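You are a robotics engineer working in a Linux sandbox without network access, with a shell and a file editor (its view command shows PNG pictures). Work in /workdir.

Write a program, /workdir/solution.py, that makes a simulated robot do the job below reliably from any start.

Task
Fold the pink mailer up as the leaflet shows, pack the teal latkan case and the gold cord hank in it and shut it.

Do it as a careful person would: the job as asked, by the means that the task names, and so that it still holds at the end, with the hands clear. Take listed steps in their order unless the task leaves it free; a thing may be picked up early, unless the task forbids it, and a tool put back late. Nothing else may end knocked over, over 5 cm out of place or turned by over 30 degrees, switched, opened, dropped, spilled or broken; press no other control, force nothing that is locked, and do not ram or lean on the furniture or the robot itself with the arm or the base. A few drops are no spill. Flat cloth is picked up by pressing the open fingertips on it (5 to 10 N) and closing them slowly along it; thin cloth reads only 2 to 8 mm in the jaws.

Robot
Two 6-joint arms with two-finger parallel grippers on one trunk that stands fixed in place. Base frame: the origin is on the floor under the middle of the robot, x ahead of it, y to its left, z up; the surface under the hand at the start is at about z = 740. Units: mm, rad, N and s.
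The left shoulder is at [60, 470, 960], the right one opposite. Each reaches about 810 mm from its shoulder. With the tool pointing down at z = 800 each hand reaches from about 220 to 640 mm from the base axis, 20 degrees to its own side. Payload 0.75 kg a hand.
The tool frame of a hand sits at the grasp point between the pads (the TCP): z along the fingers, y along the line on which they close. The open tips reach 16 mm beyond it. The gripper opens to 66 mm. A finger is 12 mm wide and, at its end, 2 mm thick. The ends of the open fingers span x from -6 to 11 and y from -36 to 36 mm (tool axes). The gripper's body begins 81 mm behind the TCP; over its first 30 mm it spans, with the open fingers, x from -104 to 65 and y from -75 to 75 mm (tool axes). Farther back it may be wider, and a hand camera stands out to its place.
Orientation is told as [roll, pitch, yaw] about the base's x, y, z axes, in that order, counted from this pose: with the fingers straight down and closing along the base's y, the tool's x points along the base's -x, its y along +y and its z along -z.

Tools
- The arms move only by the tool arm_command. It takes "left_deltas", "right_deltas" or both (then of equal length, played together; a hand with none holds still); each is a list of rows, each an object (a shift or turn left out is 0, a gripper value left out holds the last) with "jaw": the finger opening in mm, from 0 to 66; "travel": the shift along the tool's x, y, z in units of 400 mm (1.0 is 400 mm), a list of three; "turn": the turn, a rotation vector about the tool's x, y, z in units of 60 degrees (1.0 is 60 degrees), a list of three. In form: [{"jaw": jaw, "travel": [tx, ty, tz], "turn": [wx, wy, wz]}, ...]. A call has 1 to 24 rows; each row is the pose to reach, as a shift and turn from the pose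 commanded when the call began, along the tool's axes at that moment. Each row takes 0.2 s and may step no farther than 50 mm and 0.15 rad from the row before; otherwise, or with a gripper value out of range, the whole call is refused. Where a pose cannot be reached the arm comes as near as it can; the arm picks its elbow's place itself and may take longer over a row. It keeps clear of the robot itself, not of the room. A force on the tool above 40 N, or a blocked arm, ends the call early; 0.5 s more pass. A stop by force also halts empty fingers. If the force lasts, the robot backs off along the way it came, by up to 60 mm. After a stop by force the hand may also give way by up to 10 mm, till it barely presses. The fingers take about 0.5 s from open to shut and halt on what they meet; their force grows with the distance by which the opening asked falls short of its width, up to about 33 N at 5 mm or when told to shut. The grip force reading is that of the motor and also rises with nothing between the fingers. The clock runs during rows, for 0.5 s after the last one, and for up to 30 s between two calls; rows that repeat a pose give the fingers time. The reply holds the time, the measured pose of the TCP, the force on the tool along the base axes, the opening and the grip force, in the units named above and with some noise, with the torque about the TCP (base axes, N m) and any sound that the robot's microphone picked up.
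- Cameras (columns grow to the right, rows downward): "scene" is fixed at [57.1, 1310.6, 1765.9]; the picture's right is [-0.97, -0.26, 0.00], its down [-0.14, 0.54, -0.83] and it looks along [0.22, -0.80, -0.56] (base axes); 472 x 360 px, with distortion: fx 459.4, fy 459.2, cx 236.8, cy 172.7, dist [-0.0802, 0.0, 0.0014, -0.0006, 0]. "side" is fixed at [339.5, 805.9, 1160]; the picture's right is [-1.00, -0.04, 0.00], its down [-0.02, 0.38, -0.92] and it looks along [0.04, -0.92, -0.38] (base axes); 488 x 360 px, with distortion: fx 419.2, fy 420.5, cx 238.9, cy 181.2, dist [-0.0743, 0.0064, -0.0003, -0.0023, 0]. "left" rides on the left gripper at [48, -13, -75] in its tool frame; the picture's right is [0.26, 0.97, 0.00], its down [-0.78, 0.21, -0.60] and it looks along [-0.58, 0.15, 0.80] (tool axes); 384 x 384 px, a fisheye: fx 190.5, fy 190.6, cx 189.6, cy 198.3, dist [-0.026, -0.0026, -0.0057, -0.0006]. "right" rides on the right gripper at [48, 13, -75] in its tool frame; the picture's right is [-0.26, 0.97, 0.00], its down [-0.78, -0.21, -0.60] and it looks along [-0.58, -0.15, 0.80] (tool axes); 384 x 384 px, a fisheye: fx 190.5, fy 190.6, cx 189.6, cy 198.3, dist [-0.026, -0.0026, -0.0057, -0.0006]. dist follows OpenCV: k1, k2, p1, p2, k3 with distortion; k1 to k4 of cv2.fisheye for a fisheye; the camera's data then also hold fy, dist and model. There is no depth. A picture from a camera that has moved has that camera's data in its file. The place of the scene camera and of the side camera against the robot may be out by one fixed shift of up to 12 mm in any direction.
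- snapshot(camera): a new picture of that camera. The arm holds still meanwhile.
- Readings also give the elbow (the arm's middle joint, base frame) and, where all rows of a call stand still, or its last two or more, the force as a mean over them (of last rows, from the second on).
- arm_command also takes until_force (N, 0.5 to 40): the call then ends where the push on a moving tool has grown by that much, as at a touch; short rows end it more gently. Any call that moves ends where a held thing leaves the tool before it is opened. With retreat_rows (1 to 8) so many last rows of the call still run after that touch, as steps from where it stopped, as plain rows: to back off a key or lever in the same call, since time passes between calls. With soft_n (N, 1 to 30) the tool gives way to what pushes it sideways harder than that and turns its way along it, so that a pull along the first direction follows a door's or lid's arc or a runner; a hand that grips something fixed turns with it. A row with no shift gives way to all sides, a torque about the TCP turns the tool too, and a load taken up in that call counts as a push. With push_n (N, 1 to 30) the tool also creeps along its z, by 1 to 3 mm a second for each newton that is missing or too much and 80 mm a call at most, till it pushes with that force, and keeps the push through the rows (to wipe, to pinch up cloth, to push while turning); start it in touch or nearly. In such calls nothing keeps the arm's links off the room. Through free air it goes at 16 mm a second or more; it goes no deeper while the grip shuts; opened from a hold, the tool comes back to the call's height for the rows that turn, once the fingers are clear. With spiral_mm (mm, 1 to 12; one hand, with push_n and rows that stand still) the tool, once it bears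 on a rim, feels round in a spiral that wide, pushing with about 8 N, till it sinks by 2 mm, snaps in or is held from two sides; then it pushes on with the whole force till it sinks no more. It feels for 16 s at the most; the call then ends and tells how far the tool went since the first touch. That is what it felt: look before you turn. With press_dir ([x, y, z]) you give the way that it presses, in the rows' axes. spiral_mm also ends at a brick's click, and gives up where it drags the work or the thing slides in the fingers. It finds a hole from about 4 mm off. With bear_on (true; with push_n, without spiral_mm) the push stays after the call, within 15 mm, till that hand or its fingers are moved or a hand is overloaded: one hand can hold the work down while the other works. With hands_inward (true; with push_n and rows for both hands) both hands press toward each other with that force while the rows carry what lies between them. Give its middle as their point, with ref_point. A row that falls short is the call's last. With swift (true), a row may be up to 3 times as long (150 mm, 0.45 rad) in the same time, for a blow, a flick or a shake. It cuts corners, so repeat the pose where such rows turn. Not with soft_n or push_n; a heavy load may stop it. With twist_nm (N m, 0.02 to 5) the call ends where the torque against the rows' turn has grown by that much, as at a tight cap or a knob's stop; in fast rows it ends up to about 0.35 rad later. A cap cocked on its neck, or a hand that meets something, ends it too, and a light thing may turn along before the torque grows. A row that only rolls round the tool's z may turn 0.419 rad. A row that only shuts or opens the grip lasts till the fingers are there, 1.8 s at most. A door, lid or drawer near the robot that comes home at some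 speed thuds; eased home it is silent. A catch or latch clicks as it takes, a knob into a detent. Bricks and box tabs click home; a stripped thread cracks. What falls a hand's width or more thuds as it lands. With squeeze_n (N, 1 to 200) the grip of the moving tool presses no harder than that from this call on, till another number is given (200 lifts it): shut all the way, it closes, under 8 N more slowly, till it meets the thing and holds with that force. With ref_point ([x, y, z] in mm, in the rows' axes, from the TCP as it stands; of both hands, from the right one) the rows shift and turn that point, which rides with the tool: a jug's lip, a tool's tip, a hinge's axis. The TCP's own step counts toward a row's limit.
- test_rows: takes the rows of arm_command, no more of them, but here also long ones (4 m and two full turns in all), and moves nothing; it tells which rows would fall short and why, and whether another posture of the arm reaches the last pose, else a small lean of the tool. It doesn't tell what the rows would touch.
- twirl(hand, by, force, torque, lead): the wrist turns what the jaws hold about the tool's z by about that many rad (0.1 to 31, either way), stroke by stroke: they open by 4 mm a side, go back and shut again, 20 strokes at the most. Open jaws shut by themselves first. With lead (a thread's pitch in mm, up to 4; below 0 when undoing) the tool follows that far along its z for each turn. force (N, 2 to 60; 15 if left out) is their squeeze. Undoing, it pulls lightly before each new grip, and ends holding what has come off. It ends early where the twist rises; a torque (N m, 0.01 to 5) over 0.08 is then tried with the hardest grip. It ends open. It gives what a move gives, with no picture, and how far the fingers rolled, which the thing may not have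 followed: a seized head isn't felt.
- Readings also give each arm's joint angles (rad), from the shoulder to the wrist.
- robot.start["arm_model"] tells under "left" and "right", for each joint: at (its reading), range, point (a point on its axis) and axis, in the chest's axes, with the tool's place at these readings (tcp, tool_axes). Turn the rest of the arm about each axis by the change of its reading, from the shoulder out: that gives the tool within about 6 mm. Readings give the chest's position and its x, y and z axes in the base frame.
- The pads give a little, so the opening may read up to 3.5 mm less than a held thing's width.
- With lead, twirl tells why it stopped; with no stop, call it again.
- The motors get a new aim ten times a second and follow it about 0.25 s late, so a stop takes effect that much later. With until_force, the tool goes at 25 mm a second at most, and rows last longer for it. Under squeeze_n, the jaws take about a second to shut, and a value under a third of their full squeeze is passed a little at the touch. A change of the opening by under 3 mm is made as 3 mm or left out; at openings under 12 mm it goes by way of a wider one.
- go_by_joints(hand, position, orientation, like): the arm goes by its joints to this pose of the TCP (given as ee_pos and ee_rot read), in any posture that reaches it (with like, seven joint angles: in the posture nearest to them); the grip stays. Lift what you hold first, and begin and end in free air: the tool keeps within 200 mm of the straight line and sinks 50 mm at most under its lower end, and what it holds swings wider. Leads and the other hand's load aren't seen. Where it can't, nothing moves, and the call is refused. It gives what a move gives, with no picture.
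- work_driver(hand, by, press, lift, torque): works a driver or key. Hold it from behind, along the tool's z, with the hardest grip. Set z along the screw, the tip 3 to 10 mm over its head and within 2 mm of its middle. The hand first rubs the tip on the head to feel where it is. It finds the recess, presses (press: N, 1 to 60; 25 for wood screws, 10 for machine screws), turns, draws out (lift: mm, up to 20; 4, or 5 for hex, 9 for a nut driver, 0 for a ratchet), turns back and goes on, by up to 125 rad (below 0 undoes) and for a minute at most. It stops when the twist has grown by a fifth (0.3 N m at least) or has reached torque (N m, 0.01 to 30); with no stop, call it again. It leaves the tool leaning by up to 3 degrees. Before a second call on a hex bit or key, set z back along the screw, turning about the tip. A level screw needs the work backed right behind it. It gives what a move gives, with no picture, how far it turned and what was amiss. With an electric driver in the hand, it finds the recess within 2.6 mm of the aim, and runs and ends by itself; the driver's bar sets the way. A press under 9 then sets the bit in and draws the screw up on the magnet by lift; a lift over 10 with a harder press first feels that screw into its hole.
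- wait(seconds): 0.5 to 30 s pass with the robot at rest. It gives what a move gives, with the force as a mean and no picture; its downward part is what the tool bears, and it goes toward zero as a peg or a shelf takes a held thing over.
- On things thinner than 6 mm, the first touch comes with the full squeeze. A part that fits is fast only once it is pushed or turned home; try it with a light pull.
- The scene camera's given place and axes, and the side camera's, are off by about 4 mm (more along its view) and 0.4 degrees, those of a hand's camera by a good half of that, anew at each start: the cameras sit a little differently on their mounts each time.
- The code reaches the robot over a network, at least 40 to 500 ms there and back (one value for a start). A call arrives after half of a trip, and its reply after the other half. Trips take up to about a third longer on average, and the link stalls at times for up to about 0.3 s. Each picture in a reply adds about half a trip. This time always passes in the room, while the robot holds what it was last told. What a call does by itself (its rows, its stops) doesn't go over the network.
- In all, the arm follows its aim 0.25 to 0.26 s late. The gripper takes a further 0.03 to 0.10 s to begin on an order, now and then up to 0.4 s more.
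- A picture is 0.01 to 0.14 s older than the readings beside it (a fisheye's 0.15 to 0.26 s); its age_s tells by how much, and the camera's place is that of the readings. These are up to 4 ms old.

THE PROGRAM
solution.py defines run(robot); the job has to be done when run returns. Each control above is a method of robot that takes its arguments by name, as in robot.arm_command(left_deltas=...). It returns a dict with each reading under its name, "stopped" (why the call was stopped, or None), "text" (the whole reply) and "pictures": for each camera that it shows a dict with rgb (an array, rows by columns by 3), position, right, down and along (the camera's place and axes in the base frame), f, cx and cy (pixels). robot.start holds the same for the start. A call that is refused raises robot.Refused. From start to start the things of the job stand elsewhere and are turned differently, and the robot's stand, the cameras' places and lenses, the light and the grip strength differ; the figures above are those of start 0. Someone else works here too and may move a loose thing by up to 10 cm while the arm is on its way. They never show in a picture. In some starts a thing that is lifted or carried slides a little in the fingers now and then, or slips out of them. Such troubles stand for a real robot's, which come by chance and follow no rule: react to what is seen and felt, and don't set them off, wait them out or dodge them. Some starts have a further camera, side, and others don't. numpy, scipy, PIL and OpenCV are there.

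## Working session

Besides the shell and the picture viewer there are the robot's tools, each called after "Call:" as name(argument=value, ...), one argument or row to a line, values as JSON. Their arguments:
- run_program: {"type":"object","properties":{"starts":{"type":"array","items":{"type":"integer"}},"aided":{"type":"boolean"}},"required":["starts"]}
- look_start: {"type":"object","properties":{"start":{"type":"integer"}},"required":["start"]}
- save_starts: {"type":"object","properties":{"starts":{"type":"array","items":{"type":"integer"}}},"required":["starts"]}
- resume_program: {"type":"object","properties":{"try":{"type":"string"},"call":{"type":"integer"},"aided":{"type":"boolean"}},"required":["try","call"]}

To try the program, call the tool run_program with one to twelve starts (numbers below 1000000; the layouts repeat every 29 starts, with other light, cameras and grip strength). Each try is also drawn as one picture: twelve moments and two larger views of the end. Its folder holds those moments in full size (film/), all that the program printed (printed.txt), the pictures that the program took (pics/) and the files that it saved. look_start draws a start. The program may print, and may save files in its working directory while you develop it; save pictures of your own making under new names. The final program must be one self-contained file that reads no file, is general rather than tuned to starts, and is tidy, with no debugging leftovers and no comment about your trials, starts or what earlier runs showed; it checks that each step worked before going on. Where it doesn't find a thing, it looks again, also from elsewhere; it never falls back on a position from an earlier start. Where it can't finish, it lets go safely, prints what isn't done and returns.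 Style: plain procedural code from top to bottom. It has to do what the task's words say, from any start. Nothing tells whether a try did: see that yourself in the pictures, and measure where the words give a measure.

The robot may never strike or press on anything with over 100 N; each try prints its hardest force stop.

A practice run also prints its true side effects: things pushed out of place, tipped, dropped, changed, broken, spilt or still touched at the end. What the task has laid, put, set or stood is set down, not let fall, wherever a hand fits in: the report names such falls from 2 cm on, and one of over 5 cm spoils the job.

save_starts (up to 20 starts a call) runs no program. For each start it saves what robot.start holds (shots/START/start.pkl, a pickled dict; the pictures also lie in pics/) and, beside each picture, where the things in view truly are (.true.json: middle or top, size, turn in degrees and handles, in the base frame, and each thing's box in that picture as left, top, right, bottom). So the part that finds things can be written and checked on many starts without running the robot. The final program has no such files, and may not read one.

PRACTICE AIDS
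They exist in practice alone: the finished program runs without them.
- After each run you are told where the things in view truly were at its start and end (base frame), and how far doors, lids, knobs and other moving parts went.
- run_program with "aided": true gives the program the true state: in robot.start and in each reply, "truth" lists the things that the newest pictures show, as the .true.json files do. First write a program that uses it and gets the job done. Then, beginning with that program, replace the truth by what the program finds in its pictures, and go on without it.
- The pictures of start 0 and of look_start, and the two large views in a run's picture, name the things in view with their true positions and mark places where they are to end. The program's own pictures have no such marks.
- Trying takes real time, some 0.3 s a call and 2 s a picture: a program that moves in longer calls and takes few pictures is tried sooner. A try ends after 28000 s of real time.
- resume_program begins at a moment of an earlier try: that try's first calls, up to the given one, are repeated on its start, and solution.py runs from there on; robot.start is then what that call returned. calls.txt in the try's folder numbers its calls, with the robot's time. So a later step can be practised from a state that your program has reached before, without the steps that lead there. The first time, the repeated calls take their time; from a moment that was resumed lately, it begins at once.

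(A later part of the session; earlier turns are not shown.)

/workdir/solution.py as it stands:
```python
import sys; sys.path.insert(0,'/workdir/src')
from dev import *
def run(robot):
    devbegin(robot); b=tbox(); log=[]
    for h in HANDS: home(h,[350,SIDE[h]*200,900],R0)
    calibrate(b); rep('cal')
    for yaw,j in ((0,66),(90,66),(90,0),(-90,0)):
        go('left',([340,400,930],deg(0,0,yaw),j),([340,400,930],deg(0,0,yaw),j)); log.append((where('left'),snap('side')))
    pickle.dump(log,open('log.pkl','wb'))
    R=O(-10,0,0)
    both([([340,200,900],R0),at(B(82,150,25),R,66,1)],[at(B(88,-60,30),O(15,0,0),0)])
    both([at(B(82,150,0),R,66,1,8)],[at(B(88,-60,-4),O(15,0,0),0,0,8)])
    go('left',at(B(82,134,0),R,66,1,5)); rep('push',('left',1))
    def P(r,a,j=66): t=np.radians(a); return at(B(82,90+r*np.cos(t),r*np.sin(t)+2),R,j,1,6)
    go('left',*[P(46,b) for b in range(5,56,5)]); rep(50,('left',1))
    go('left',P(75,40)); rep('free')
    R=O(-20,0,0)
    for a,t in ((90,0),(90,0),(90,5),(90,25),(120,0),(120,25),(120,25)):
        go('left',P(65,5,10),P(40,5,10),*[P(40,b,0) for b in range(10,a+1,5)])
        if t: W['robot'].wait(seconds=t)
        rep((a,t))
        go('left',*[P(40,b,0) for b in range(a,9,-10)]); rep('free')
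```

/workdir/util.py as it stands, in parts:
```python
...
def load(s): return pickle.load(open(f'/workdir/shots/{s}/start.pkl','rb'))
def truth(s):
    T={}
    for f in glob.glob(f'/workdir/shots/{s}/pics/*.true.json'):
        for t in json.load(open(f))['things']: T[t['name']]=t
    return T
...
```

```bash
cd /workdir && cat src/kin.py src/motion.py src/model.py
```

```text
import numpy as np
from scipy.spatial.transform import Rotation as Rot
R0=np.diag([-1.,1,-1])
def rv(w): return Rot.from_rotvec(w).as_matrix()
def eul(e): return Rot.from_euler('xyz',e).as_matrix()@R0
def pose(r,h): return np.array(r[h+'_ee_pos']), eul(r[h+'_ee_rot'])
J6=[0,1,3,4,5,6]
def mkarm(start,h):
    m=start['arm_model'][h]; c=np.array([0,0,960.])
    ax=np.array(m['axis'])[J6]; ax/=np.linalg.norm(ax,axis=1,keepdims=True)
    return dict(at=np.array(m['at'])[J6],pt=np.array(m['point'])[J6]+c,ax=ax,tcp=np.array(m['tcp'])+c,R=Rot.from_matrix(np.array(m['tool_axes']).T).as_matrix(),rng=np.array(m['range'])[J6])
def fk(a,q,jac=False):
    R=np.eye(3); t=np.zeros(3); A=[];P=[]
    for j in range(6):
        A.append(R@a['ax'][j]); P.append(R@a['pt'][j]+t)
        Q=rv(a['ax'][j]*(q[j]-a['at'][j])); t=t+R@(a['pt'][j]-Q@a['pt'][j]); R=R@Q
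    p=R@a['tcp']+t
    if not jac: return p,R@a['R']
    A=np.array(A); return p,R@a['R'],np.vstack([np.cross(A,p-np.array(P)).T,A.T])
def ik(a,p,R,q):
    q=np.array(q,float)
    for i in range(50):
        p1,R1,J=fk(a,q,True); e=np.r_[(p-p1)/300,Rot.from_matrix(R@R1.T).as_rotvec()]; J[:3]/=300
        if np.abs(e).max()<1e-6: break
        d=np.linalg.solve(J.T@J+1e-5*np.eye(6),J.T@e); q+=d*min(1,0.3/np.abs(d).max())
    return q,np.abs(e).max()
import numpy as np
from kin import *
HANDS=('left','right'); SIDE={'left':1,'right':-1}
SAG=np.array([0,18,5.5,0,.5,0])/1000; DRAG=np.array([4.5,16,11.5,7,7,6])/1000
W={}
def log3(R): return Rot.from_matrix(R).as_rotvec()
def joints(h): return np.array(W['read'][h+'_joint angles'])[J6]
def begin(robot):
    W.update(robot=robot,read=robot.start)
    for h in HANDS:
        a=mkarm(robot.start,h); W[h]=a
        a.update(off=np.zeros(6),q=a['at'].copy(),way=np.zeros(6),cmd=fk(a,a['at']),jaw=66.,bias=np.zeros(6))
def where(h): return fk(W[h],joints(h)+W[h]['off'])
def aim(h): return fk(W[h],W[h]['q']+W[h]['off'])
def home(h,p,R):
    a=W[h]; q,e=ik(a,np.array(p,float),R,a['q']); 
    r=W['robot'].go_by_joints(hand=h,position=[float(x) for x in p],orientation=[float(x) for x in Rot.from_matrix(R@R0.T).as_euler('xyz')]); W['read']=r
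    a.update(q=q,cmd=(np.array(p,float),R),way=np.zeros(6))
def rows_for(h,path):
    a=W[h]; out=[]
    for p,R,jaw in path:
        q,e=ik(a,p,R,a['q']+a['off']); q=q-a['off']
        if e>1e-3 or (q<a['rng'][:,0]+.02).any() or (q>a['rng'][:,1]-.02).any() or q[2]<.3: raise RuntimeError(f'{h} cannot reach {p.round()} {q.round(2)} {e}')
        a['way']=np.clip(a['way']+(q-a['q'])/.002,-1,1); a['q']=q
        if jaw is not None: a['jaw']=jaw
        out.append((*fk(a,q-SAG-a['bias']+DRAG*a['way']),a['jaw']))
    return out
def play(paths,**kw):
    n=max(len(p) for p in paths.values())
    C={h:rows_for(h,list(p)+[p[-1]]*(n-len(p))) for h,p in paths.items()}
    # split steps that are too long
    last={h:W[h]['cmd'] for h in C}; D={h:[] for h in C}
    for i in range(n):
        k=int(max(max(np.linalg.norm(C[h][i][0]-last[h][0])/48,np.linalg.norm(log3(last[h][1].T@C[h][i][1]))/.145) for h in C))+1
        for h in C:
            p,R,j=C[h][i]; p0,Ra=last[h][:2]
            D[h]+=[(p0+(p-p0)*(m+1)/k,Ra@rv(log3(Ra.T@R)*(m+1)/k),j) for m in range(k)]; last[h]=(p,R)
    n=len(next(iter(D.values()))); size=-(-n//-(-n//24))
    for i in range(0,n,size):
        arg={}
        for h in D:
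            p0,Ra=W[h]['cmd']
            arg[h+'_deltas']=[dict(jaw=float(j),travel=(Ra.T@(p-p0)/400).tolist(),turn=(log3(Ra.T@R)/(np.pi/3)).tolist()) for p,R,j in D[h][i:i+size]]
            W[h]['cmd']=D[h][i:i+size][-1][:2]
        r=W['robot'].arm_command(**arg,**kw); W['read']=r
        if r['stopped']: print('STOPPED',r['stopped']); break
    return r
def route(h,pts,step=25,turn=.1):
    """pts: list of (p,R[,jaw[,step]])"""
    p0,Ra=aim(h); out=[]
    for w in pts:
        p,R=np.array(w[0],float),w[1]; jaw=w[2] if len(w)>2 else None; st=w[3] if len(w)>3 else step
        r=log3(Ra.T@R); k=int(max(np.linalg.norm(p-p0)/st,np.linalg.norm(r)/turn))+1
        out+=[(p0+(p-p0)*(i+1)/k,Ra@rv(r*(i+1)/k),jaw) for i in range(k)]; p0,Ra=p,R
    return out
def go(h,*pts,step=25,**kw): return play({h:route(h,pts,step)},**kw)
def both(L,Rr,step=25,**kw): return play({'left':route('left',L,step),'right':route('right',Rr,step)},**kw)
def snap(c):
    r=W['robot'].snapshot(camera=c); W['truth']=r.get('truth'); return r['pictures'][c]
def deg(*e): return eul(np.radians(e))
import numpy as np, cv2
from kin import rv, Rot
HALF=1.3
def build():
    P={}
    def add(n,par,piv,ax,poly): P[n]=dict(parent=par,pivot=np.array([*piv,0.]),axis=np.array([*ax,0.]),poly=np.array([[u,v,0.] for u,v in poly]))
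    def sym(h): return h+[(u,-v) for u,v in h[::-1]]
    add('base',None,(0,0),(0,1),sym([(-56.5,93.3),(56.5,93.3)]))
    add('front','base',(-56.5,0),(0,1),sym([(-109,3),(-112,8),(-118.5,10.5),(-118.5,90),(-56.5,90)]))
    add('back','base',(56.5,0),(0,-1),sym([(56.5,90),(119.4,90)]))
    add('lid','back',(119.4,0),(0,-1),sym([(119.4,82),(229,82)]))
    add('tuck','lid',(229,0),(0,-1),sym([(229,77),(266,77),(276,74.3),(283,67),(285.5,57)]))
    for s,k in ((1,'L'),(-1,'R')):
        def side(n,par,v,poly): add(n+k,par if par in P else par+k,(0,s*v),(s,0),[(a,s*b) for a,b in poly])
        side('fear','front',90,[(-60,90),(-117,90),(-117,116),(-102,141),(-60,141)])
        side('bear','back',90,[(60,90),(118,90),(118,116),(102.5,141),(60,141)])
        side('outer','base',93.3,[(-56.5,93.3),(56.5,93.3),(56.5,156.3),(-56.5,156.3)])
        side('top','outer',156.3,[(-53.5,156.3),(53.5,156.3),(53.5,163.2),(-53.5,163.2)])
        side('inner','top',163.2,[(-53.5,163.2),(53.5,163.2),(51,223),(-51,223)])
        side('wing','lid',82,[(123.5,82),(221.5,82),(204,135),(170,135),(153,125),(139,113),(129,99)])
    return P
PANELS=build()
def frames(ang):
    F={}
    for n,p in PANELS.items():
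        if p['parent'] is None: F[n]=(np.eye(3),np.zeros(3)); continue
        R,t=F[p['parent']]; Q=rv(p['axis']*np.radians(ang.get(n,0.)))
        F[n]=(R@Q,t+R@(p['pivot']-Q@p['pivot']))
    return F
def lens(cam,X):
    x,y,z=X[...,0],X[...,1],X[...,2]; k=cam['dist']
    if cam['model']=='fisheye':
        r=np.hypot(x,y)+1e-9; th=np.minimum(np.arctan2(r,z),1.45); t2=th*th
        s=th*(1+t2*(k[0]+t2*(k[1]+t2*(k[2]+t2*k[3]))))/r; a,b=x*s,y*s
    else:
        z=np.maximum(z,1e-3); a,b=x/z,y/z; r2=np.minimum(a*a+b*b,1.5); g=1+r2*(k[0]+r2*(k[1]+r2*k[4]))
        a,b=a*g+2*k[2]*a*b+k[3]*(r2+2*a*a), b*g+k[2]*(r2+2*b*b)+2*k[3]*a*b
    return np.stack([cam['f']*a+cam['cx'],cam['fy']*b+cam['cy']],-1)
def campose(cam): return np.array(cam['position'],float), Rot.from_matrix(np.array([cam['right'],cam['down'],cam['along']]).T).as_matrix()
def outline(step=5):
    X=[];N=[]
    for n,p in PANELS.items():
        Q=p['poly']; sg=np.sign(np.cross(Q,np.roll(Q,-1,0))[:,2].sum())
        for a,b in zip(Q,np.roll(Q,-1,0)):
            L=np.linalg.norm(b-a); k=max(1,int(L/step)); nn=sg*np.cross((b-a)/L,[0,0,1])
            for i in range(k):
                x=a+(b-a)*(i+.5)/k
                if not any(cv2.pointPolygonTest(o['poly'][:,:2].astype(np.float32),tuple((x+nn*d)[:2]),False)>=0 for o in PANELS.values() for d in (1,4.5)):
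                    X.append(x);N.append(nn)
    return np.array(X),np.array(N)
OX,ON=outline()
def samp(img,p): return cv2.remap(img,p[...,0].astype(np.float32),p[...,1].astype(np.float32),cv2.INTER_LINEAR)
def fitflat(cam,c,R,ranges=(24,16,10,6,4,3,3)):
    """camera pose (c,R) in box frame"""
    im=cv2.GaussianBlur(cam['rgb'].astype(np.float32),(0,0),.7)
    pk=(im[...,0]*.6+im[...,2]*.4-im[...,1]); br=im.max(2)
    X=OX+[0,0,HALF]
    for W in ranges:
        f=lambda c,R,X:lens(cam,(X-c)@R)
        p=f(c,R,X); t=f(c,R,X+np.cross(ON,[0,0,1]))-p; n=np.c_[t[:,1],-t[:,0]]; n/=np.linalg.norm(n,axis=1,keepdims=True)
        n*=np.sign(((f(c,R,X+ON)-p)*n).sum(1))[:,None]
        s=np.arange(-W-3,W+3.01,.5); Q=p[:,None]+s[:,None]*n[:,None]
        a=samp(pk,Q); b=samp(br,Q)
        g=(a[:,:-4]-a[:,4:])/(b[:,:-4]+b[:,4:]+1)*2
        g=g[:,4:-4]; ok=(np.minimum(b[:,:-12],b[:,12:])>55)&(b[:,12:]>.6*b[:,:-12]); g=g*ok
        i=np.clip(g.argmax(1),1,g.shape[1]-2); r=np.arange(len(i)); g0,g1,g2=g[r,i-1],g[r,i],g[r,i+1]
        d=-W+.5*(i+np.clip(.5*(g0-g2)/np.minimum(g0-2*g1+g2,-1e-6),-1,1)); use=(g1>.06)&(g0>0)&(g2>0)
        tg=((p*n).sum(1)+d)[use]; Xu=X[use]; nu=n[use]
        for it in range(4):
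            res=lambda c,R:(f(c,R,Xu)*nu).sum(1)-tg
            e=res(c,R); J=np.array([res(c+v[:3],rv(v[3:]/200)@R)-e for v in np.eye(6)*.1]).T/.1
            w=1/(1+(e/(W/6))**2); H=J.T@(J*w[:,None])+np.eye(6)*(.002*W); dx=-np.linalg.solve(H,J.T@(w*e))
            c=c+dx[:3];R=rv(dx[3:]/200)@R
    return c,R,np.median(np.abs(e)),(np.abs(e)<1).sum()
```

```bash
cd /workdir && cat src/calib.py src/dev.py util.py show.py
```

```text
from motion import *
from model import *
from scipy.optimize import least_squares
def finger_edges(jaw):
    X=[];T=[]
    for sg in (1,-1):
        for a,b,t0,t1,n,o in (((-1.5,0,17),(-25.7,6.8,-49),.06,.9,14,1),((8,0,17),(-1.5,0,17),.3,.7,4,1),((8,2.4,17),(17.45,21.7,-29),.1,.6,10,-1)):
            a,b=[(np.array(p)+[0,jaw/2,0])*[1,sg,1] for p in (a,b)]
            for t in np.linspace(t0,t1,n): X.append(a+(b-a)*t);T.append((b-a)/np.linalg.norm(b-a)*sg*o)
    return np.array(X),np.array(T)
def fit_mount(h,cams,jaws):
    a=W[h]; c0,Rc=a['given']; x=np.zeros(6)
    for Wd in (12,8,5,3,3):
        f=lambda x,cam,X:lens(cam,(X-c0-x[:3])@rv(x[3:]/200)@Rc); obs=[]
        for cam,j in zip(cams,jaws):
            X,T=finger_edges(j); p=f(x,cam,X); t=f(x,cam,X+T)-p; n=np.c_[t[:,1],-t[:,0]]; n/=np.linalg.norm(n,axis=1,keepdims=True)
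            im=cv2.GaussianBlur(cam['rgb'].max(2).astype(np.float32),(0,0),.6); s=np.arange(-Wd-1,Wd+1.01,.25); b=samp(im,p[:,None]+s[:,None]*n[:,None])
            g=(b[:,:-8]-b[:,8:])*(b[:,8:]<80); u=g.max(1)>35
            obs.append((cam,X[u],n[u],((p*n).sum(1)-Wd+g.argmax(1)*.25)[u]))
        r=least_squares(lambda x:np.concatenate([((f(x,cam,X)*n).sum(1)-tg)/.5 for cam,X,n,tg in obs]+[x/[2,2,2,.6,.6,.6]]),x,loss='soft_l1'); x=r.x
    a['mount']=(c0+x[:3],rv(x[3:]/200).T@Rc); return x
def eye(h,q,off=None):
    p,R=fk(W[h],q+(W[h]['off'] if off is None else off)); c,Rc=W[h]['mount']; return p+R@c,R@Rc
def boxframe(b): return np.array([b[0],b[1],b[3]]),rv([0,0,b[2]])
def flat_edges(cam,c,R,Wd):
    im=cv2.GaussianBlur(cam['rgb'].astype(np.float32),(0,0),.7)
    pk=(im[...,0]*.6+im[...,2]*.4-im[...,1]); br=im.max(2); X=OX+[0,0,HALF]
    f=lambda X:lens(cam,(X-c)@R)
    p=f(X); t=f(X+np.cross(ON,[0,0,1]))-p; n=np.c_[t[:,1],-t[:,0]]; n/=np.linalg.norm(n,axis=1,keepdims=True)
    n*=np.sign(((f(X+ON)-p)*n).sum(1))[:,None]
    s=np.arange(-Wd-3,Wd+3.01,.5); Q=p[:,None]+s[:,None]*n[:,None]; a=samp(pk,Q); b=samp(br,Q)
    g=((a[:,:-4]-a[:,4:])/(b[:,:-4]+b[:,4:]+1)*2)[:,4:-4]*((np.minimum(b[:,:-12],b[:,12:])>55)&(b[:,12:]>.6*b[:,:-12]))
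    i=np.clip(g.argmax(1),1,g.shape[1]-2); r=np.arange(len(i)); g0,g1,g2=g[r,i-1],g[r,i],g[r,i+1]
    d=-Wd+.5*(i+np.clip(.5*(g0-g2)/np.minimum(g0-2*g1+g2,-1e-6),-1,1)); u=(g1>.06)&(g0>0)&(g2>0)
    return X[u],n[u],((p*n).sum(1)+d)[u]
def bundle(views,b):
    x=np.r_[np.zeros(12),b[0],b[1],b[2]*200,741.3,np.zeros(6)]
    def cp(x,h,q):
        k=HANDS.index(h); c,R=eye(h,q,x[6*k:6*k+6]/200); B,RB=boxframe(x[12:16]/[1,1,200,1]); c=c+R@x[16+3*k:19+3*k]; return RB.T@(c-B),RB.T@R
    x0=x.copy(); sig=np.r_[[6]*12,30,30,30,2,[1]*6]
    for Wd in (24,16,10,6,4,3):
        obs=[flat_edges(cam,*cp(x,h,q),Wd) for h,q,cam in views]
        def res(x):
            o=[]
            for (h,q,cam),(X,n,tg) in zip(views,obs): c,R=cp(x,h,q); o.append((lens(cam,(X-c)@R)*n).sum(1)-tg)
            return np.concatenate(o)
        for it in range(3):
            e=res(x); J=np.array([res(x+v)-e for v in np.eye(len(x))*.05]).T/.05; w=1/(1+(e/(Wd/5))**2)/(Wd/2)**2
            x=x-np.linalg.solve(J.T@(J*w[:,None])+np.diag(sig**-2.),J.T@(w*e)+(x-x0)/sig**2)
    for k,h in enumerate(HANDS): W[h]['off']=x[6*k:6*k+6]/200
    W['box']=x[12:16]/[1,1,200,1]
    print('bundle',np.degrees(x[:12]/200).round(2),x[12:].round(1),np.median(np.abs(e)).round(2),len(e))
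def calibrate(b):
    views=[]
    for h in HANDS:
        a=W[h]; c,Rc=campose(W['robot'].start['pictures'][h]); p,R=fk(a,a['at']); a['given']=(R.T@(c-p),R.T@Rc)
    for x,y,z,e in ((330,130,900,(-10,10,0)),(380,120,850,(-15,15,-40)),(300,130,860,(-5,-10,30)),(360,130,830,(0,0,-50))):
        both(*[[([x,b[1]*.5+s*y,z],deg(s*e[0],e[1],s*e[2]),66)] for s in (1,-1)])
        for h in HANDS: views.append((h,joints(h),snap(h)))
    for h in HANDS: print(h,'mount',fit_mount(h,[v[2] for v in views if v[0]==h],[66]*4).round(1))
    bundle(views,b)
import pickle,os
from calib import *
np.set_printoptions(precision=1,suppress=True,linewidth=200)
SHORT={'front wall':'front','back wall':'back','lid':'lid','tuck flap':'tuck'}
for s,k in (('left','L'),('right','R')):
    for a,b in (('front ear','fear'),('back ear','bear'),('outer wall','outer'),('wall top','top'),('inner wall','inner'),('lid wing','wing')): SHORT[s+' '+a]=b+k
def tru(r=None):
    t=(r or W['read']).get('truth') or []; t=t['things'] if isinstance(t,dict) else t
    return {x['name']:x for x in t}
def tbox(r=None):
    m=tru(r)['pink mailer']; return [m['centre'][0],m['centre'][1],np.radians(m['yaw']+90)]
def tang(r=None): return {SHORT[n[12:]]:t['now'] for n,t in tru(r).items() if 'now' in t and n[12:] in SHORT}
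def B(u,v,z=0):
    o,R=boxframe(W['box']); return o+R@np.array([u,v,z-1.3])
def inbox(p):
    o,R=boxframe(W['box']); return R.T@(p-o)+[0,0,1.3]
def O(*e): return boxframe(W['box'])[1]@deg(*e)
def tip(f,jaw): return np.array([2.5,f*jaw/2,17.])
def at(p,R,jaw,f=0,step=25): return (np.array(p)-R@tip(f,jaw),R,jaw,step)
def rep(tag,*hs):
    mark(); r=W['read']; s=f'#{W["robot"].n} {tag}:'
    for h,f in hs:
        p,R=where(h); j=r[h+'_grip_width']; s+=f' {h[0]} tip{inbox(p+R@tip(f,j))} e{p-aim(h)[0]} F{np.array(r[h+"_force"])} j{j}'
    m=tru().get('pink mailer'); a={k:round(v) for k,v in tang().items() if abs(v)>.7}
    print(s,m and (m['centre'],m['yaw'],m.get('tilt')),a,[l for l in r['text'].split('\n') if 'sound' in l or 'heard' in l or 'short' in l or 'click' in l] or '')

class Counted:
    def __init__(s,r,n): s.r=r; s.n=n; s.start=r.start; s.Refused=r.Refused
    def __getattr__(s,k):
        def f(**kw):
            r=getattr(s.r,k)(**kw); s.n+=1
            if 'left_ee_pos' in r: W['read']=r
            W['last']=r
            os.makedirs('st',exist_ok=True); pickle.dump({k:v for k,v in W.items() if k not in('robot','last')},open(f'st/{s.n}.pkl','wb'))
            return r
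        return f
def devbegin(robot): begin(Counted(robot,0))
def resume(robot,run,n):
    W.update(pickle.load(open(f'/workdir/runs/{run}/st/{n}.pkl','rb'))); W['robot']=Counted(robot,n)

def mark():
    os.makedirs('st',exist_ok=True); pickle.dump({k:v for k,v in W.items() if k not in('robot','last')},open(f'st/{W["robot"].n}.pkl','wb'))
import pickle, json, numpy as np, cv2, glob, os
from PIL import Image
def load(s): return pickle.load(open(f'/workdir/shots/{s}/start.pkl','rb'))
def truth(s):
    T={}
    for f in glob.glob(f'/workdir/shots/{s}/pics/*.true.json'):
        for t in json.load(open(f))['things']: T[t['name']]=t
    return T
def up(img,k): return cv2.resize(img,None,fx=k,fy=k,interpolation=cv2.INTER_CUBIC)
def save(n,img): Image.fromarray(img).save(n)

def project(cam, P):
    P=np.asarray(P,float); d=P-np.asarray(cam['position'])
    x=d@np.asarray(cam['right']); y=d@np.asarray(cam['down']); z=d@np.asarray(cam['along'])
    k=cam['dist']
    if cam['model']=='fisheye':
        r=np.hypot(x,y)+1e-9; th=np.arctan2(r,z); t2=th*th
        s=th*(1+t2*(k[0]+t2*(k[1]+t2*(k[2]+t2*k[3]))))/r
        s=np.where(th>1.35,1e3,s)
        a,b=x*s,y*s
    else:
        z=np.maximum(z,1e-3); a,b=x/z,y/z; r2=np.minimum(a*a+b*b,1.5); g=1+r2*(k[0]+r2*(k[1]+r2*k[4]))
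        a,b=a*g+2*k[2]*a*b+k[3]*(r2+2*a*a), b*g+k[2]*(r2+2*b*b)+2*k[3]*a*b
    return np.stack([cam['f']*a+cam['cx'],cam['fy']*b+cam['cy']],-1)
def rays(cam,px):
    px=np.asarray(px,float).reshape(-1,1,2)
    K=np.array([[cam['f'],0,cam['cx']],[0,cam['fy'],cam['cy']],[0,0,1]])
    if cam['model']=='fisheye': n=cv2.fisheye.undistortPoints(px,K,np.asarray(cam['dist'],float))
    else: n=cv2.undistortPoints(px,K,np.asarray(cam['dist'],float))
    n=n.reshape(-1,2)
    d=n[:,:1]*np.asarray(cam['right'])+n[:,1:]*np.asarray(cam['down'])+np.asarray(cam['along'])
    return d/np.linalg.norm(d,axis=1,keepdims=True)
def onplane(cam,px,z):
    d=rays(cam,px); o=np.asarray(cam['position']); return o+d*((z-o[2])/d[:,2:])
def ortho(cam,o,ex,ey,w,h):
    X,Y=np.meshgrid(np.arange(w),np.arange(h))
    P=np.asarray(o)+X[...,None]*np.asarray(ex)+Y[...,None]*np.asarray(ey)
    p=project(cam,P).astype(np.float32)
    return cv2.remap(cam['rgb'],p[...,0],p[...,1],cv2.INTER_CUBIC)
def loadpic(path):
    c=json.load(open(path[:-4]+'.json')); c['rgb']=np.array(Image.open(path).convert('RGB')); return c
import sys,glob
from util import *
run=glob.glob(f'/workdir/runs/{sys.argv[1]}*')[0]; fs=sorted(glob.glob(run+'/pics/*.png'))
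sel=sys.argv[2]; k=float(sys.argv[3]) if len(sys.argv)>3 else 1.25
if ':' in sel: a,b=sel.split(':'); fs=fs[int(a) if a else None:int(b) if b else None]
else: fs=[f for n in sel.split(',') for f in fs if os.path.basename(f).startswith(n.zfill(3)+'_') or os.path.basename(f)==n+'.png']
ims=[]
for f in fs:
    im=np.array(Image.open(f).convert('RGB')); im=(255*(im/255.)**.8).astype(np.uint8)
    x=max(0,(im.shape[1]-384)//2); c=np.zeros((384,384,3),np.uint8); im=im[:384,x:x+384]; c[:im.shape[0],:im.shape[1]]=im; c=up(c,k)
    cv2.putText(c,os.path.basename(f)[:-4],(3,14),0,.5,(255,255,0),1); ims.append(c)
n=min(len(ims),int(1950/(384*k))); ims+=[ims[0]*0]*(-len(ims)%n)
save('/workdir/v/m.png',np.vstack([np.hstack(ims[i:i+n]) for i in range(0,len(ims),n)]))
```

View /workdir/start0/pics/000_scene.png

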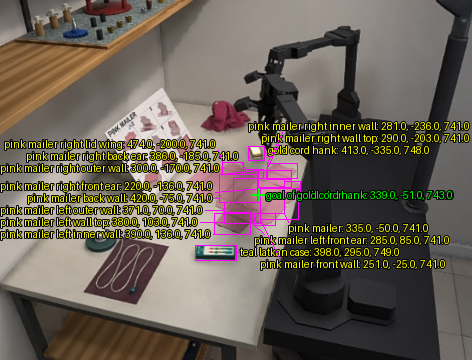

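```bash
cd /workdir && ls v runs/012_start0 runs/012_start0/film && cat shots/0/pics/*scene.true.json | head -c 5000
```

```text
runs/012_start0:
calls.txt
film
film.png
log.pkl
pics
printed.txt
solution.py
st

runs/012_start0/film:
00_0s.png
01_15s.png
02_26s.png
03_40s.png
04_52s.png
05_68s.png
06_75s.png
07_92s.png
08_129s.png
09_145s.png
10_180s.png
11_215s.png

v:
m.png
s0_left.png
s0_right.png
s0_scene.png
s0_side.png
{"time_s": 0.0, "things": [{"name": "pink mailer", "centre": [335.0, -50.0, 741.0], "size": [186.0, 113.0, 3.0], "yaw": -106.0, "tilt": 0, "foot_top_z": [740.0, 743.0], "box": [233, 178, 284, 213]}, {"name": "teal latkan case", "centre": [398.0, 295.0, 749.0], "size": [46.0, 125.0, 18.0], "yaw": -76.0, "tilt": 0, "foot_top_z": [740.0, 758.0], "box": [195, 245, 236, 260]}, {"name": "pink mailer inside", "top": [339.0, -51.0, 743.0], "size": [142.0, 86.0], "yaw": -106.0}, {"name": "gold cord hank", "centre": [413.0, -335.0, 748.0], "size": [46.0, 100.0, 15.0], "yaw": -154.0, "tilt": 0, "foot_top_z": [740.0, 755.0], "box": [248, 146, 264, 160]}, {"name": "pink mailer right outer wall", "centre": [300.0, -170.0, 741.0], "moves": "turns", "axis": [-0.96, 0.28, 0.0], "pivot": [309.0, -140.0, 741.0], "now": -0.0, "shut_open": [90.0, 0.0], "box": [258, 170, 291, 187]}, {"name": "pink mailer right wall top", "centre": [290.0, -203.0, 741.0], "moves": "turns", "axis": [-0.96, 0.28, 0.0], "pivot": [291.0, -200.0, 741.0], "now": 0.0, "shut_open": [90.0, 0.0], "box": [266, 170, 291, 179]}, {"name": "pink mailer left front ear", "centre": [285.0, 85.0, 741.0], "handles": [[294.0, 102.0, 741.0]], "moves": "turns", "axis": [0.96, -0.28, 0.0], "pivot": [276.0, 61.0, 741.0], "now": -0.0, "shut_open": [90.0, 0.0], "box": [254, 213, 275, 225]}, {"name": "pink mailer right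 inner wall", "centre": [281.0, -236.0, 741.0], "handles": [[274.0, -259.0, 741.0]], "moves": "turns", "axis": [-0.96, 0.28, 0.0], "pivot": [290.0, -207.0, 741.0], "now": 0.0, "shut_open": [90.0, 0.0], "box": [267, 163, 297, 178]}, {"name": "pink mailer right back ear", "centre": [386.0, -185.0, 741.0], "handles": [[377.0, -202.0, 741.0]], "moves": "turns", "axis": [-0.96, 0.28, 0.0], "pivot": [395.0, -161.0, 741.0], "now": 0.0, "shut_open": [90.0, 0.0], "box": [245, 169, 263, 178]}, {"name": "pink mailer right front ear", "centre": [220.0, -136.0, 741.0], "handles": [[218.0, -156.0, 741.0]], "moves": "turns", "axis": [-0.96, 0.28, 0.0], "pivot": [225.0, -111.0, 741.0], "now": -0.0, "shut_open": [90.0, 0.0], "box": [284, 181, 300, 192]}, {"name": "pink mailer left outer wall", "centre": [371.0, 70.0, 741.0], "moves": "turns", "axis": [0.96, -0.28, 0.0], "pivot": [362.0, 39.0, 741.0], "now": -0.0, "shut_open": [90.0, 0.0], "box": [224, 202, 260, 223]}, {"name": "pink mailer front wall", "centre": [251.0, -25.0, 741.0], "moves": "turns", "axis": [0.28, 0.96, 0.0], "pivot": [281.0, -34.0, 741.0], "now": 0.0, "shut_open": [90.0, 0.0], "box": [260, 188, 298, 219]}, {"name": "pink mailer left wall top", "centre": [380.0, 103.0, 741.0], "moves": "turns", "axis": [0.96, -0.28, 0.0], "pivot": [379.0, 100.0, 741.0], "now": 0.0, "shut_open": [90.0, 0.0], "box": [224, 212, 251, 223]}, {"name": "pink mailer left inner wall", "centre": [390.0, 136.0, 741.0], "handles": [[397.0, 159.0, 741.0]], "moves": "turns", "axis": [0.96, -0.28, 0.0], "pivot": [381.0, 106.0, 741.0], "now": 0.0, "shut_open": [90.0, 0.0], "box": [214, 213, 250, 234]}, {"name": "pink mailer back wall", "centre": [420.0, -75.0, 741.0], "moves": "turns", "axis": [-0.28, -0.96, 0.0], "pivot": [390.0, -66.0, 741.0], "now":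 -0.0, "shut_open": [90.0, 0.0], "box": [219, 174, 257, 202]}, {"name": "pink mailer right lid wing", "centre": [474.0, -200.0, 741.0], "handles": [[478.0, -225.0, 741.0]], "moves": "turns", "axis": [-0.96, 0.28, 0.0], "pivot": [478.0, -177.0, 741.0], "now": 0.0, "shut_open": [90.0, 0.0], "box": [222, 162, 243, 174]}]}
```

View /workdir/runs/012_start0/film.png

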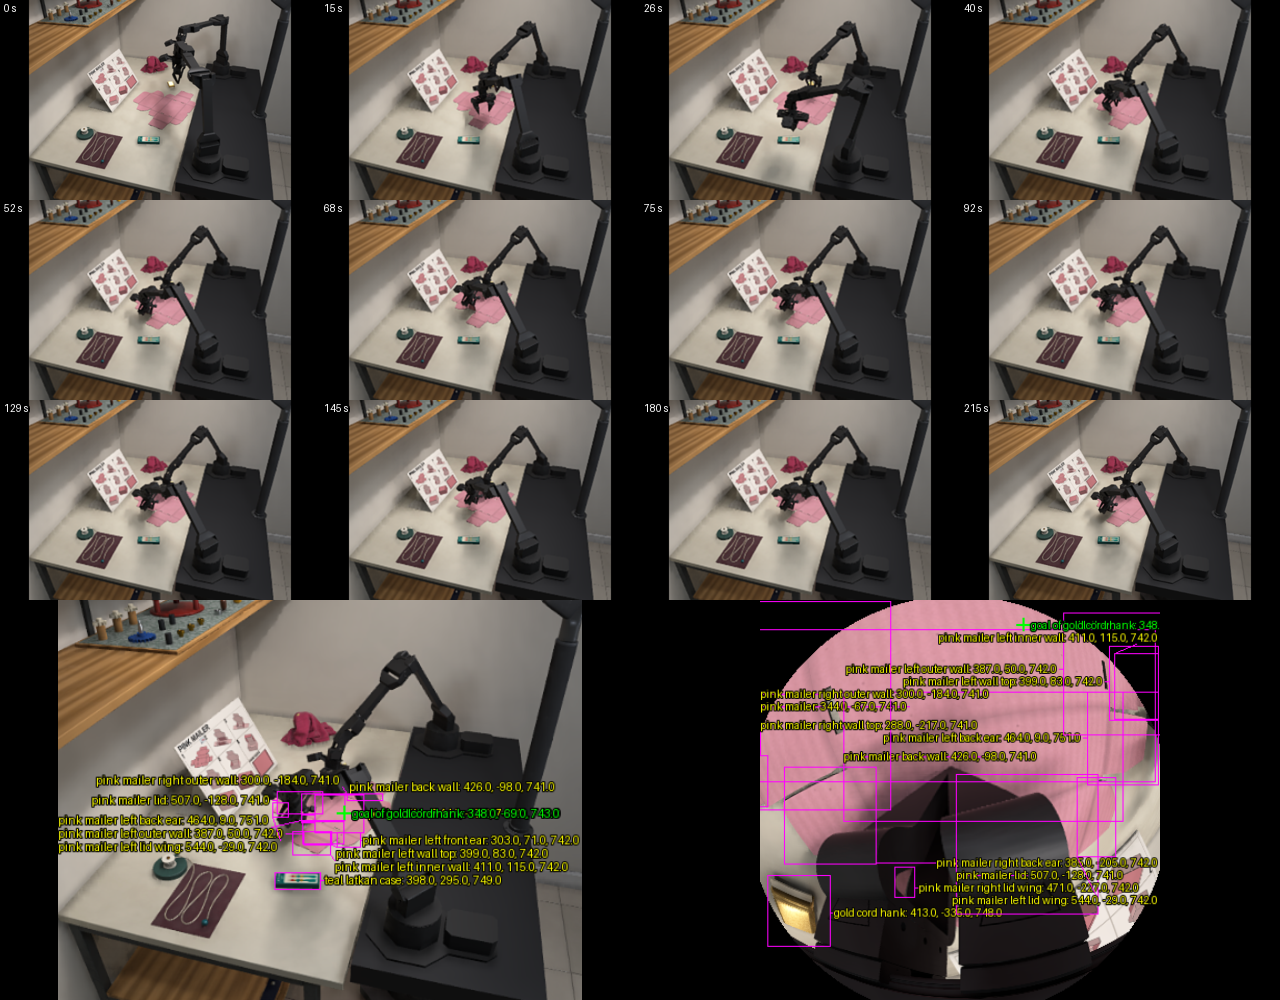

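```bash
cd /workdir && cat runs/012_start0/printed.txt | cut -c1-400; python3 - <<'E'
from util import *
s=load(0); print(s['arm_model']['left']); print(s.keys())
for k in range(29):
    T=truth(k); m=T['pink mailer']; c=T.get('teal latkan case'); h=T.get('gold cord hank')
    print(k,m['centre'][:2],m['yaw']+90, c and (c['centre'][:2],c['yaw'],c['size']), h and (h['centre'][:2],h['yaw'],h['size']),m['size'], list(load(k)['pictures']))
E
```

```text
left mount [-2.1  3.2  1.7 -0.4  1.  -0.1]
right mount [ 0.   1.6 -0.1  0.9  0.2 -0.2]
bundle [-0.6  0.1  0.2 -0.   0.2 -0.2 -0.8 -0.4  0.2  5.1 -2.1 -3.3] [337.4 -45.2 -57.1 740.8   0.2  -0.4  -1.6  -1.2   0.7  -0.4] 0.3 1574
#14 cal: ([335.0, -50.0, 741.0], -106.0, 0) {} 
#27 push: l tip[ 83.8 145.6  -2.4] e[ 5.4 10.1 -3.1] F[-6.  13.2  4.7] j65.9 ([341.0, -47.0, 742.0], -107.0, 0) {} 
#28 50: l tip[ 85.4 131.8  34.4] e[ 8.1 13.2 -6.1] F[-4.4 13.8  4.9] j65.9 ([342.0, -46.0, 742.0], -108.0, 0) {'bearL': 44} 
#29 free: ([342.0, -46.0, 742.0], -108.0, 0) {'bearL': 18} 
#31 (90, 0): ([345.0, -46.0, 742.0], -109.0, 0) {'bearL': 91} 
STOPPED stopped in row 17 (left hand): the held thing left the tool; the commanded pose is now the measured one
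#32 free: ([345.0, -46.0, 742.0], -109.0, 0) {'bearL': 5} 
#34 (90, 0): ([349.0, -54.0, 743.0], -108.0, 1) {'bearL': 74, 'bearR': 1, 'wingR': 1} 
#35 free: ([353.0, -48.0, 742.0], -108.0, 0) {'bearL': 39, 'bearR': 1, 'wingR': 1} 
#38 (90, 5): ([349.0, -63.0, 743.0], -107.0, 1) {'bearL': 72, 'bearR': 1, 'outerR': 1, 'wingR': 1} 
#39 free: ([352.0, -51.0, 742.0], -109.0, 0) {'bearL': 31, 'bearR': 1, 'wingR': 1} 
#42 (90, 25): ([344.0, -67.0, 742.0], -110.0, 0) {'bearL': 23, 'bearR': 1, 'wingR': 1} 
#43 free: ([344.0, -67.0, 742.0], -110.0, 0) {'bearL': 23, 'bearR': 1, 'wingR': 1} 
#45 (120, 0): ([344.0, -67.0, 742.0], -110.0, 0) {'bearL': 23, 'bearR': 1, 'wingR': 1} 
#46 free: ([344.0, -67.0, 742.0], -110.0, 0) {'bearL': 23, 'bearR': 1, 'wingR': 1} 
#49 (120, 25): ([344.0, -67.0, 741.0], -110.0, 0) {'bearL': 23, 'bearR': 1, 'wingR': 1} 
#50 free: ([344.0, -67.0, 741.0], -110.0, 0) {'bearL': 23, 'bearR': 1, 'wingR': 1} 
#53 (120, 25): ([344.0, -67.0, 741.0], -110.0, 0) {'bearL': 23, 'bearR': 1, 'wingR': 1} 
#54 free: ([344.0, -67.0, 741.0], -110.0, 0) {'bearL': 23, 'bearR': 1, 'wingR': 1} 
{'at': [1.06308, 0.34907, 0.0, 1.12434, 0.0, 1.68337, 1.06116], 'range': [[-3.05433, 3.05433], [-1.81514, 1.22173], [0.0, 0.0], [0.03491, 3.10669], [-3.05433, 3.05433], [-1.8326, 2.19911], [-3.05433, 3.05433]], 'point': [[60.0, 470.0, -48.1], [60.0, 470.0, 0.0], [60.0, 470.0, 0.0], [137.1, 331.4, 261.5], [233.9, 157.5, 281.0], [282.3, 70.5, 290.7], [281.5, 71.9, 186.0]], 'axis': [[0.0, 0.0, -1.0], [0.8738, 0.4862, 0.0], [0.0, 0.0, 0.0], [0.8738, 0.4862, 0.0], [-0.4839, 0.8697, -0.0972], [0.8738, 0.4862, 0.0001], [0.0074, -0.0134, 0.9999]], 'slides': [False, False, False, False, False, False, False], 'tcp': [280.9, 73.2, 91.0], 'tool_axes': [[-1.0, 0.0011, 0.0066], [0.0012, 0.9999, 0.0133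], [-0.0066, 0.0134, -0.9999]]}
dict_keys(['stopped', 'text', 't', 'left_ee_pos', 'left_ee_rot', 'left_force', 'left_moment', 'left_grip_width', 'left_finger_force', 'left_joint angles', 'left_elbow', 'right_ee_pos', 'right_ee_rot', 'right_force', 'right_moment', 'right_grip_width', 'right_finger_force', 'right_joint angles', 'right_elbow', 'chest position', 'chest axes', 'pictures', 'arm_model'])
0 [335.0, -50.0] -16.0 ([398.0, 295.0], -76.0, [46.0, 125.0, 18.0]) ([413.0, -335.0], -154.0, [46.0, 100.0, 15.0]) [186.0, 113.0, 3.0] ['scene', 'right', 'left', 'side']
1 [261.0, 30.0] -24.0 ([414.0, 368.0], 99.0, [46.0, 125.0, 18.0]) ([330.0, -253.0], -67.0, [46.0, 100.0, 15.0]) [186.0, 113.0, 3.0] ['scene', 'right', 'left', 'side']
2 [277.0, -65.0] -25.0 ([296.0, 221.0], -13.0, [46.0, 125.0, 18.0]) ([355.0, -385.0], 179.0, [46.0, 100.0, 15.0]) [186.0, 113.0, 3.0] ['scene', 'right', 'left', 'side']
3 [346.0, -70.0] -22.0 ([324.0, 218.0], 84.0, [46.0, 125.0, 18.0]) ([282.0, -408.0], 111.0, [46.0, 100.0, 15.0]) [186.0, 113.0, 3.0] ['scene', 'right', 'left', 'side']
4 [328.0, 99.0] -39.0 ([436.0, 383.0], 130.0, [46.0, 125.0, 18.0]) ([342.0, -243.0], -75.0, [46.0, 100.0, 15.0]) [186.0, 113.0, 3.0] ['scene', 'right', 'left', 'side']
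5 [389.0, -73.0] -31.0 ([433.0, 301.0], -83.0, [46.0, 125.0, 18.0]) ([448.0, -388.0], 42.0, [46.0, 100.0, 15.0]) [186.0, 113.0, 3.0] ['scene', 'right', 'left', 'side']
6 [325.0, -1.0] 30.0 ([412.0, 377.0], 67.0, [46.0, 125.0, 18.0]) ([389.0, -270.0], -93.0, [46.0, 100.0, 15.0]) [186.0, 113.0, 3.0] ['scene', 'right', 'left', 'side']
7 [373.0, -51.0] -33.0 ([413.0, 327.0], -144.0, [46.0, 125.0, 18.0]) ([385.0, -329.0], 133.0, [46.0, 100.0, 15.0]) [186.0, 113.0, 3.0] ['scene', 'right', 'left', 'side']
8 [328.0, 90.0] 33.0 ([362.0, 410.0], -111.0, [46.0, 125.0, 18.0]) ([302.0, -224.0], -73.0, [46.0, 100.0, 15.0]) [186.0, 113.0, 3.0] ['scene', 'right', 'left', 'side']
9 [275.0, -134.0] 33.0 ([349.0, 225.0], -34.0, [46.0, 125.0, 18.0]) ([384.0, -430.0], 67.0, [46.0, 100.0, 15.0]) [186.0, 113.0, 3.0] ['scene', 'right', 'left', 'side']
10 [270.0, -23.0] -2.0 ([337.0, 325.0], 169.0, [46.0, 125.0, 18.0]) ([378.0, -316.0], 30.0, [46.0, 100.0, 15.0]) [186.0, 113.0, 3.0] ['scene', 'right', 'left', 'side']
11 [287.0, 41.0] 2.0 ([408.0, 374.0], 36.0, [46.0, 125.0, 18.0]) ([341.0, -275.0], -18.0, [46.0, 100.0, 15.0]) [186.0, 113.0, 3.0] ['scene', 'right', 'left', 'side']
12 [314.0, 60.0] -27.0 ([462.0, 350.0], -136.0, [46.0, 125.0, 18.0]) ([316.0, -248.0], -1.0, [46.0, 100.0, 15.0]) [186.0, 113.0, 3.0] ['scene', 'right', 'left', 'side']
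13 [352.0, -102.0] -12.0 ([366.0, 259.0], -62.0, [46.0, 125.0, 18.0]) ([471.0, -379.0], -146.0, [46.0, 100.0, 15.0]) [186.0, 113.0, 3.0] ['scene', 'right', 'left', 'side']
14 [302.0, -70.0] -6.0 ([307.0, 358.0], 13.0, [46.0, 125.0, 18.0]) ([397.0, -319.0], -29.0, [46.0, 100.0, 15.0]) [186.0, 113.0, 3.0] ['scene', 'right', 'left', 'side']
15 [320.0, 80.0] 34.0 ([457.0, 372.0], 115.0, [46.0, 125.0, 18.0]) ([367.0, -217.0], -139.0, [46.0, 100.0, 15.0]) [186.0, 113.0, 3.0] ['scene', 'right', 'left', 'side']
16 [287.0, -75.0] -9.0 ([354.0, 254.0], -2.0, [46.0, 125.0, 18.0]) ([412.0, -373.0], -107.0, [46.0, 100.0, 15.0]) [186.0, 113.0, 3.0] ['scene', 'right', 'left', 'side']
17 [335.0, -53.0] 19.0 ([448.0, 294.0], 180.0, [46.0, 125.0, 18.0]) ([319.0, -356.0], 108.0, [46.0, 100.0, 15.0]) [186.0, 113.0, 3.0] ['scene', 'right', 'left', 'side']
18 [314.0, 49.0] -1.0 ([396.0, 345.0], 25.0, [46.0, 125.0, 18.0]) ([410.0, -287.0], -156.0, [46.0, 100.0, 15.0]) [186.0, 113.0, 3.0] ['scene', 'right', 'left', 'side']
19 [371.0, 12.0] 30.0 ([480.0, 314.0], 97.0, [46.0, 125.0, 18.0]) ([398.0, -280.0], -14.0, [46.0, 100.0, 15.0]) [186.0, 113.0, 3.0] ['scene', 'right', 'left', 'side']
20 [306.0, 85.0] 14.0 ([422.0, 377.0], -52.0, [46.0, 125.0, 18.0]) ([324.0, -224.0], 1.0, [46.0, 100.0, 15.0]) [186.0, 113.0, 3.0] ['scene', 'right', 'left', 'side']
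21 [292.0, -138.0] 23.0 ([387.0, 219.0], 153.0, [46.0, 125.0, 18.0]) ([421.0, -425.0], -1.0, [46.0, 100.0, 15.0]) [186.0, 113.0, 3.0] ['scene', 'right', 'left', 'side']
22 [297.0, 32.0] -6.0 ([380.0, 342.0], -172.0, [46.0, 125.0, 18.0]) ([357.0, -264.0], -17.0, [46.0, 100.0, 15.0]) [186.0, 113.0, 3.0] ['scene', 'right', 'left', 'side']
23 [366.0, 116.0] -30.0 ([484.0, 354.0], -120.0, [46.0, 125.0, 18.0]) ([424.0, -248.0], 86.0, [46.0, 100.0, 15.0]) [186.0, 113.0, 3.0] ['scene', 'right', 'left', 'side']
24 [275.0, 43.0] -27.0 ([350.0, 356.0], -13.0, [46.0, 125.0, 18.0]) ([350.0, -296.0], -29.0, [46.0, 100.0, 15.0]) [186.0, 113.0, 3.0] ['scene', 'right', 'left', 'side']
25 [329.0, 100.0] 3.0 ([400.0, 363.0], 73.0, [46.0, 125.0, 18.0]) ([455.0, -232.0], 2.0, [46.0, 100.0, 15.0]) [186.0, 113.0, 3.0] ['scene', 'right', 'left', 'side']
26 [346.0, -18.0] 31.0 ([316.0, 301.0], -123.0, [46.0, 125.0, 18.0]) ([346.0, -336.0], -45.0, [46.0, 100.0, 15.0]) [186.0, 113.0, 3.0] ['scene', 'right', 'left', 'side']
27 [380.0, -84.0] -26.0 ([398.0, 293.0], -125.0, [46.0, 125.0, 18.0]) ([360.0, -389.0], 15.0, [46.0, 100.0, 15.0]) [186.0, 113.0, 3.0] ['scene', 'right', 'left', 'side']
28 [317.0, -65.0] 12.0 ([343.0, 249.0], -97.0, [46.0, 125.0, 18.0]) ([373.0, -373.0], 100.0, [46.0, 100.0, 15.0]) [186.0, 113.0, 3.0] ['scene', 'right', 'left', 'side']
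```

```bash
cd /workdir && cat runs/011_start18/printed.txt | cut -c1-260; cat runs/011_start18/solution.py; cat runs/009_start18/printed.txt | cut -c1-260
```

```text
#44 a: ([326.0, 49.0, 742.0], -90.0, 0) {'bearR': 68} 
#45 (-110, 28): ([326.0, 49.0, 742.0], -90.0, 0) {'bearR': 33} 
#46 free: ([326.0, 49.0, 742.0], -90.0, 0) {'bearR': 64} 
#48 (-125, 15): ([326.0, 49.0, 742.0], -90.0, 0) {'bearR': 8} 
#49 free: ([326.0, 49.0, 742.0], -90.0, 0) {'bearR': 39} 
#51 (-130, 5): ([326.0, 49.0, 742.0], -90.0, 0) {} 
#52 free: ([326.0, 49.0, 742.0], -90.0, 0) {'bearR': 30} 
#54 under: ([327.0, 49.0, 742.0], -90.0, 0) {'bearR': 44} 
#55 grip: r tip[  81.2 -106.6   19.9] e[-0.9  4.2  2.4] F[ 5.3  8.1 -0.7] j2.1 ([326.0, 39.0, 742.0], -90.0, 0) {'bearR': 63} 
#56 35: r tip[  85.2 -109.7   28.9] e[-4.7  1.4 -5.6] F[-1.4  2.3 -3.6] j2.1 ([328.0, 34.0, 747.0], -89.0, 3) {'bearR': 62, 'wingL': 3, 'bearL': 3, 'outerL': 2} 
#57 55: r tip[  86.  -108.7   46.4] e[-3.8  2.4 -8.1] F[-0.4  5.2 -5.3] j2.1 ([329.0, 34.0, 757.0], -89.0, 8) {'bearR': 56, 'wingL': 8, 'bearL': 8, 'outerL': 8} 
#58 75: r tip[  86.5 -108.3   67.9] e[-3.4  2.7 -6.6] F[ 1.3  7.4 -6.6] j2.1 ([328.0, 33.0, 770.0], -88.0, 15) {'bearR': 49, 'wingL': 14, 'bearL': 13, 'lid': 1, 'outerL': 12, 'topL': 1} 
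#60 left off: ([334.0, 30.0, 777.0], -90.0, 12) {'bearR': 54, 'wingL': 1, 'bearL': 1, 'outerL': 3} 
import sys; sys.path.insert(0,'/workdir/src')
from dev import *
def run(robot):
    resume(robot,'010_start18',43); W['box'][0]+=12
    R=O(0,0,0)
    go('right',at(B(82,-130,90),R,0),at(B(82,-50,90),R,0),at(B(82,-50,35),R,0),at(B(82,-90,35),R,0,0,8)); rep('a')
    for v,z in ((-110,28),(-125,15),(-130,5)):
        go('right',at(B(82,v,z),R,0,0,8)); rep((v,z)); go('right',at(B(82,-60,45),R,0)); rep('free'); go('right',at(B(82,-90,35),R,0))
    both([at(B(88,75,30),O(-20,0,0),0),at(B(160,75,30),O(-20,-10,0),0),at(B(160,75,0),O(-20,-10,0),0,0,8)],[at(B(82,-90,70),R,0),at(B(82,-160,70),O(25,0,0),66),at(B(82,-160,1),O(25,0,0),66,-1),at(B(82,-125,3),O(25,0,0),66,-1,8),at(B(82,-110,12),O(25,0,0),66,-1,8)]); rep('under')
    go('right',*[at(B(82,-110,18),O(25,0,0),j,-1,8) for j in (60,50,40,30,20,10,0,0,0)]); rep('grip',('right',-1))
    for z in (35,55,75):
        go('right',at(B(90,-110,z),O(25,0,0),0,-1,8)); rep(z,('right',-1))
    snap('side')
    go('left',at(B(160,75,120),O(-20,-10,0),0)); rep('left off'); snap('side')
left mount [ 4.  -0.8 -3.4 -1.9 -0.8 -0.5]
right mount [ 1.6 -1.2 -4.7  0.3 -0.4 -0.1]
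bundle [ 0.5 -1.1  1.4 -0.8  1.2  0.9  2.  -0.2 -0.2 -2.2 -0.7  1.1] [306.3  51.6  -1.4 743.2   1.9   2.3   0.4  -1.    1.4  -0.4] 0.45 1518
#14 cal: ([314.0, 49.0, 741.0], -91.0, 0) {} 
#17 push: r tip[  83.3 -141.    -0.1] e[ 1.4 -3.6 -0.6] F[-4.  -8.5  4.8] j66.0 ([315.0, 49.0, 742.0], -91.0, 0) {} 
#18 50: r tip[  81.1 -122.4   33.8] e[-1.  -1.3 -5.3] F[-2.7 -2.1 -1.7] j66.0 ([315.0, 49.0, 742.0], -91.0, 0) {} 
#19 free: ([315.0, 49.0, 742.0], -91.0, 0) {} 
#20 90: r tip[ 81.5 -91.2  38.8] e[-0.5 -0.9 -3.4] F[-3.2 -5.3  0.6] j66.0 ([315.0, 48.0, 742.0], -91.0, 0) {} 
#21 free: ([315.0, 48.0, 742.0], -91.0, 0) {} 
#23 120: r tip[ 81.  -71.   33.9] e[-1.  -0.8 -3. ] F[-5.  -5.6  0.3] j66.0 ([315.0, 48.0, 742.0], -91.0, 0) {} 
#24 free: ([315.0, 48.0, 742.0], -91.0, 0) {} 
#26 150: r tip[ 86.6 -62.2  21.1] e[ 5.1 -7.  -1.6] F[ -4.5 -11.9   4. ] j64.8 ([320.0, 49.0, 742.0], -90.0, 0) {} 
#28 free: ([320.0, 49.0, 742.0], -90.0, 0) {} 
#30 175: r tip[ 94.3 -54.   16.5] e[12.1 -5.4 10.6] F[ -9.9 -26.7  15.8] j63.0 ([326.0, 52.0, 742.0], -89.0, 0) {} 
#33 free: ([326.0, 51.0, 742.0], -89.0, 0) {} 
#36 held: r tip[ 93.1 -50.6  16.4] e[10.5 -1.9 10.9] F[ -6.5 -18.3  13.3] j63.6 ([330.0, 53.0, 742.0], -88.0, 0) {} 
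#38 free: ([327.0, 50.0, 742.0], -89.0, 0) {} 
#39 free30: ([326.0, 49.0, 742.0], -89.0, 0) {} 
```

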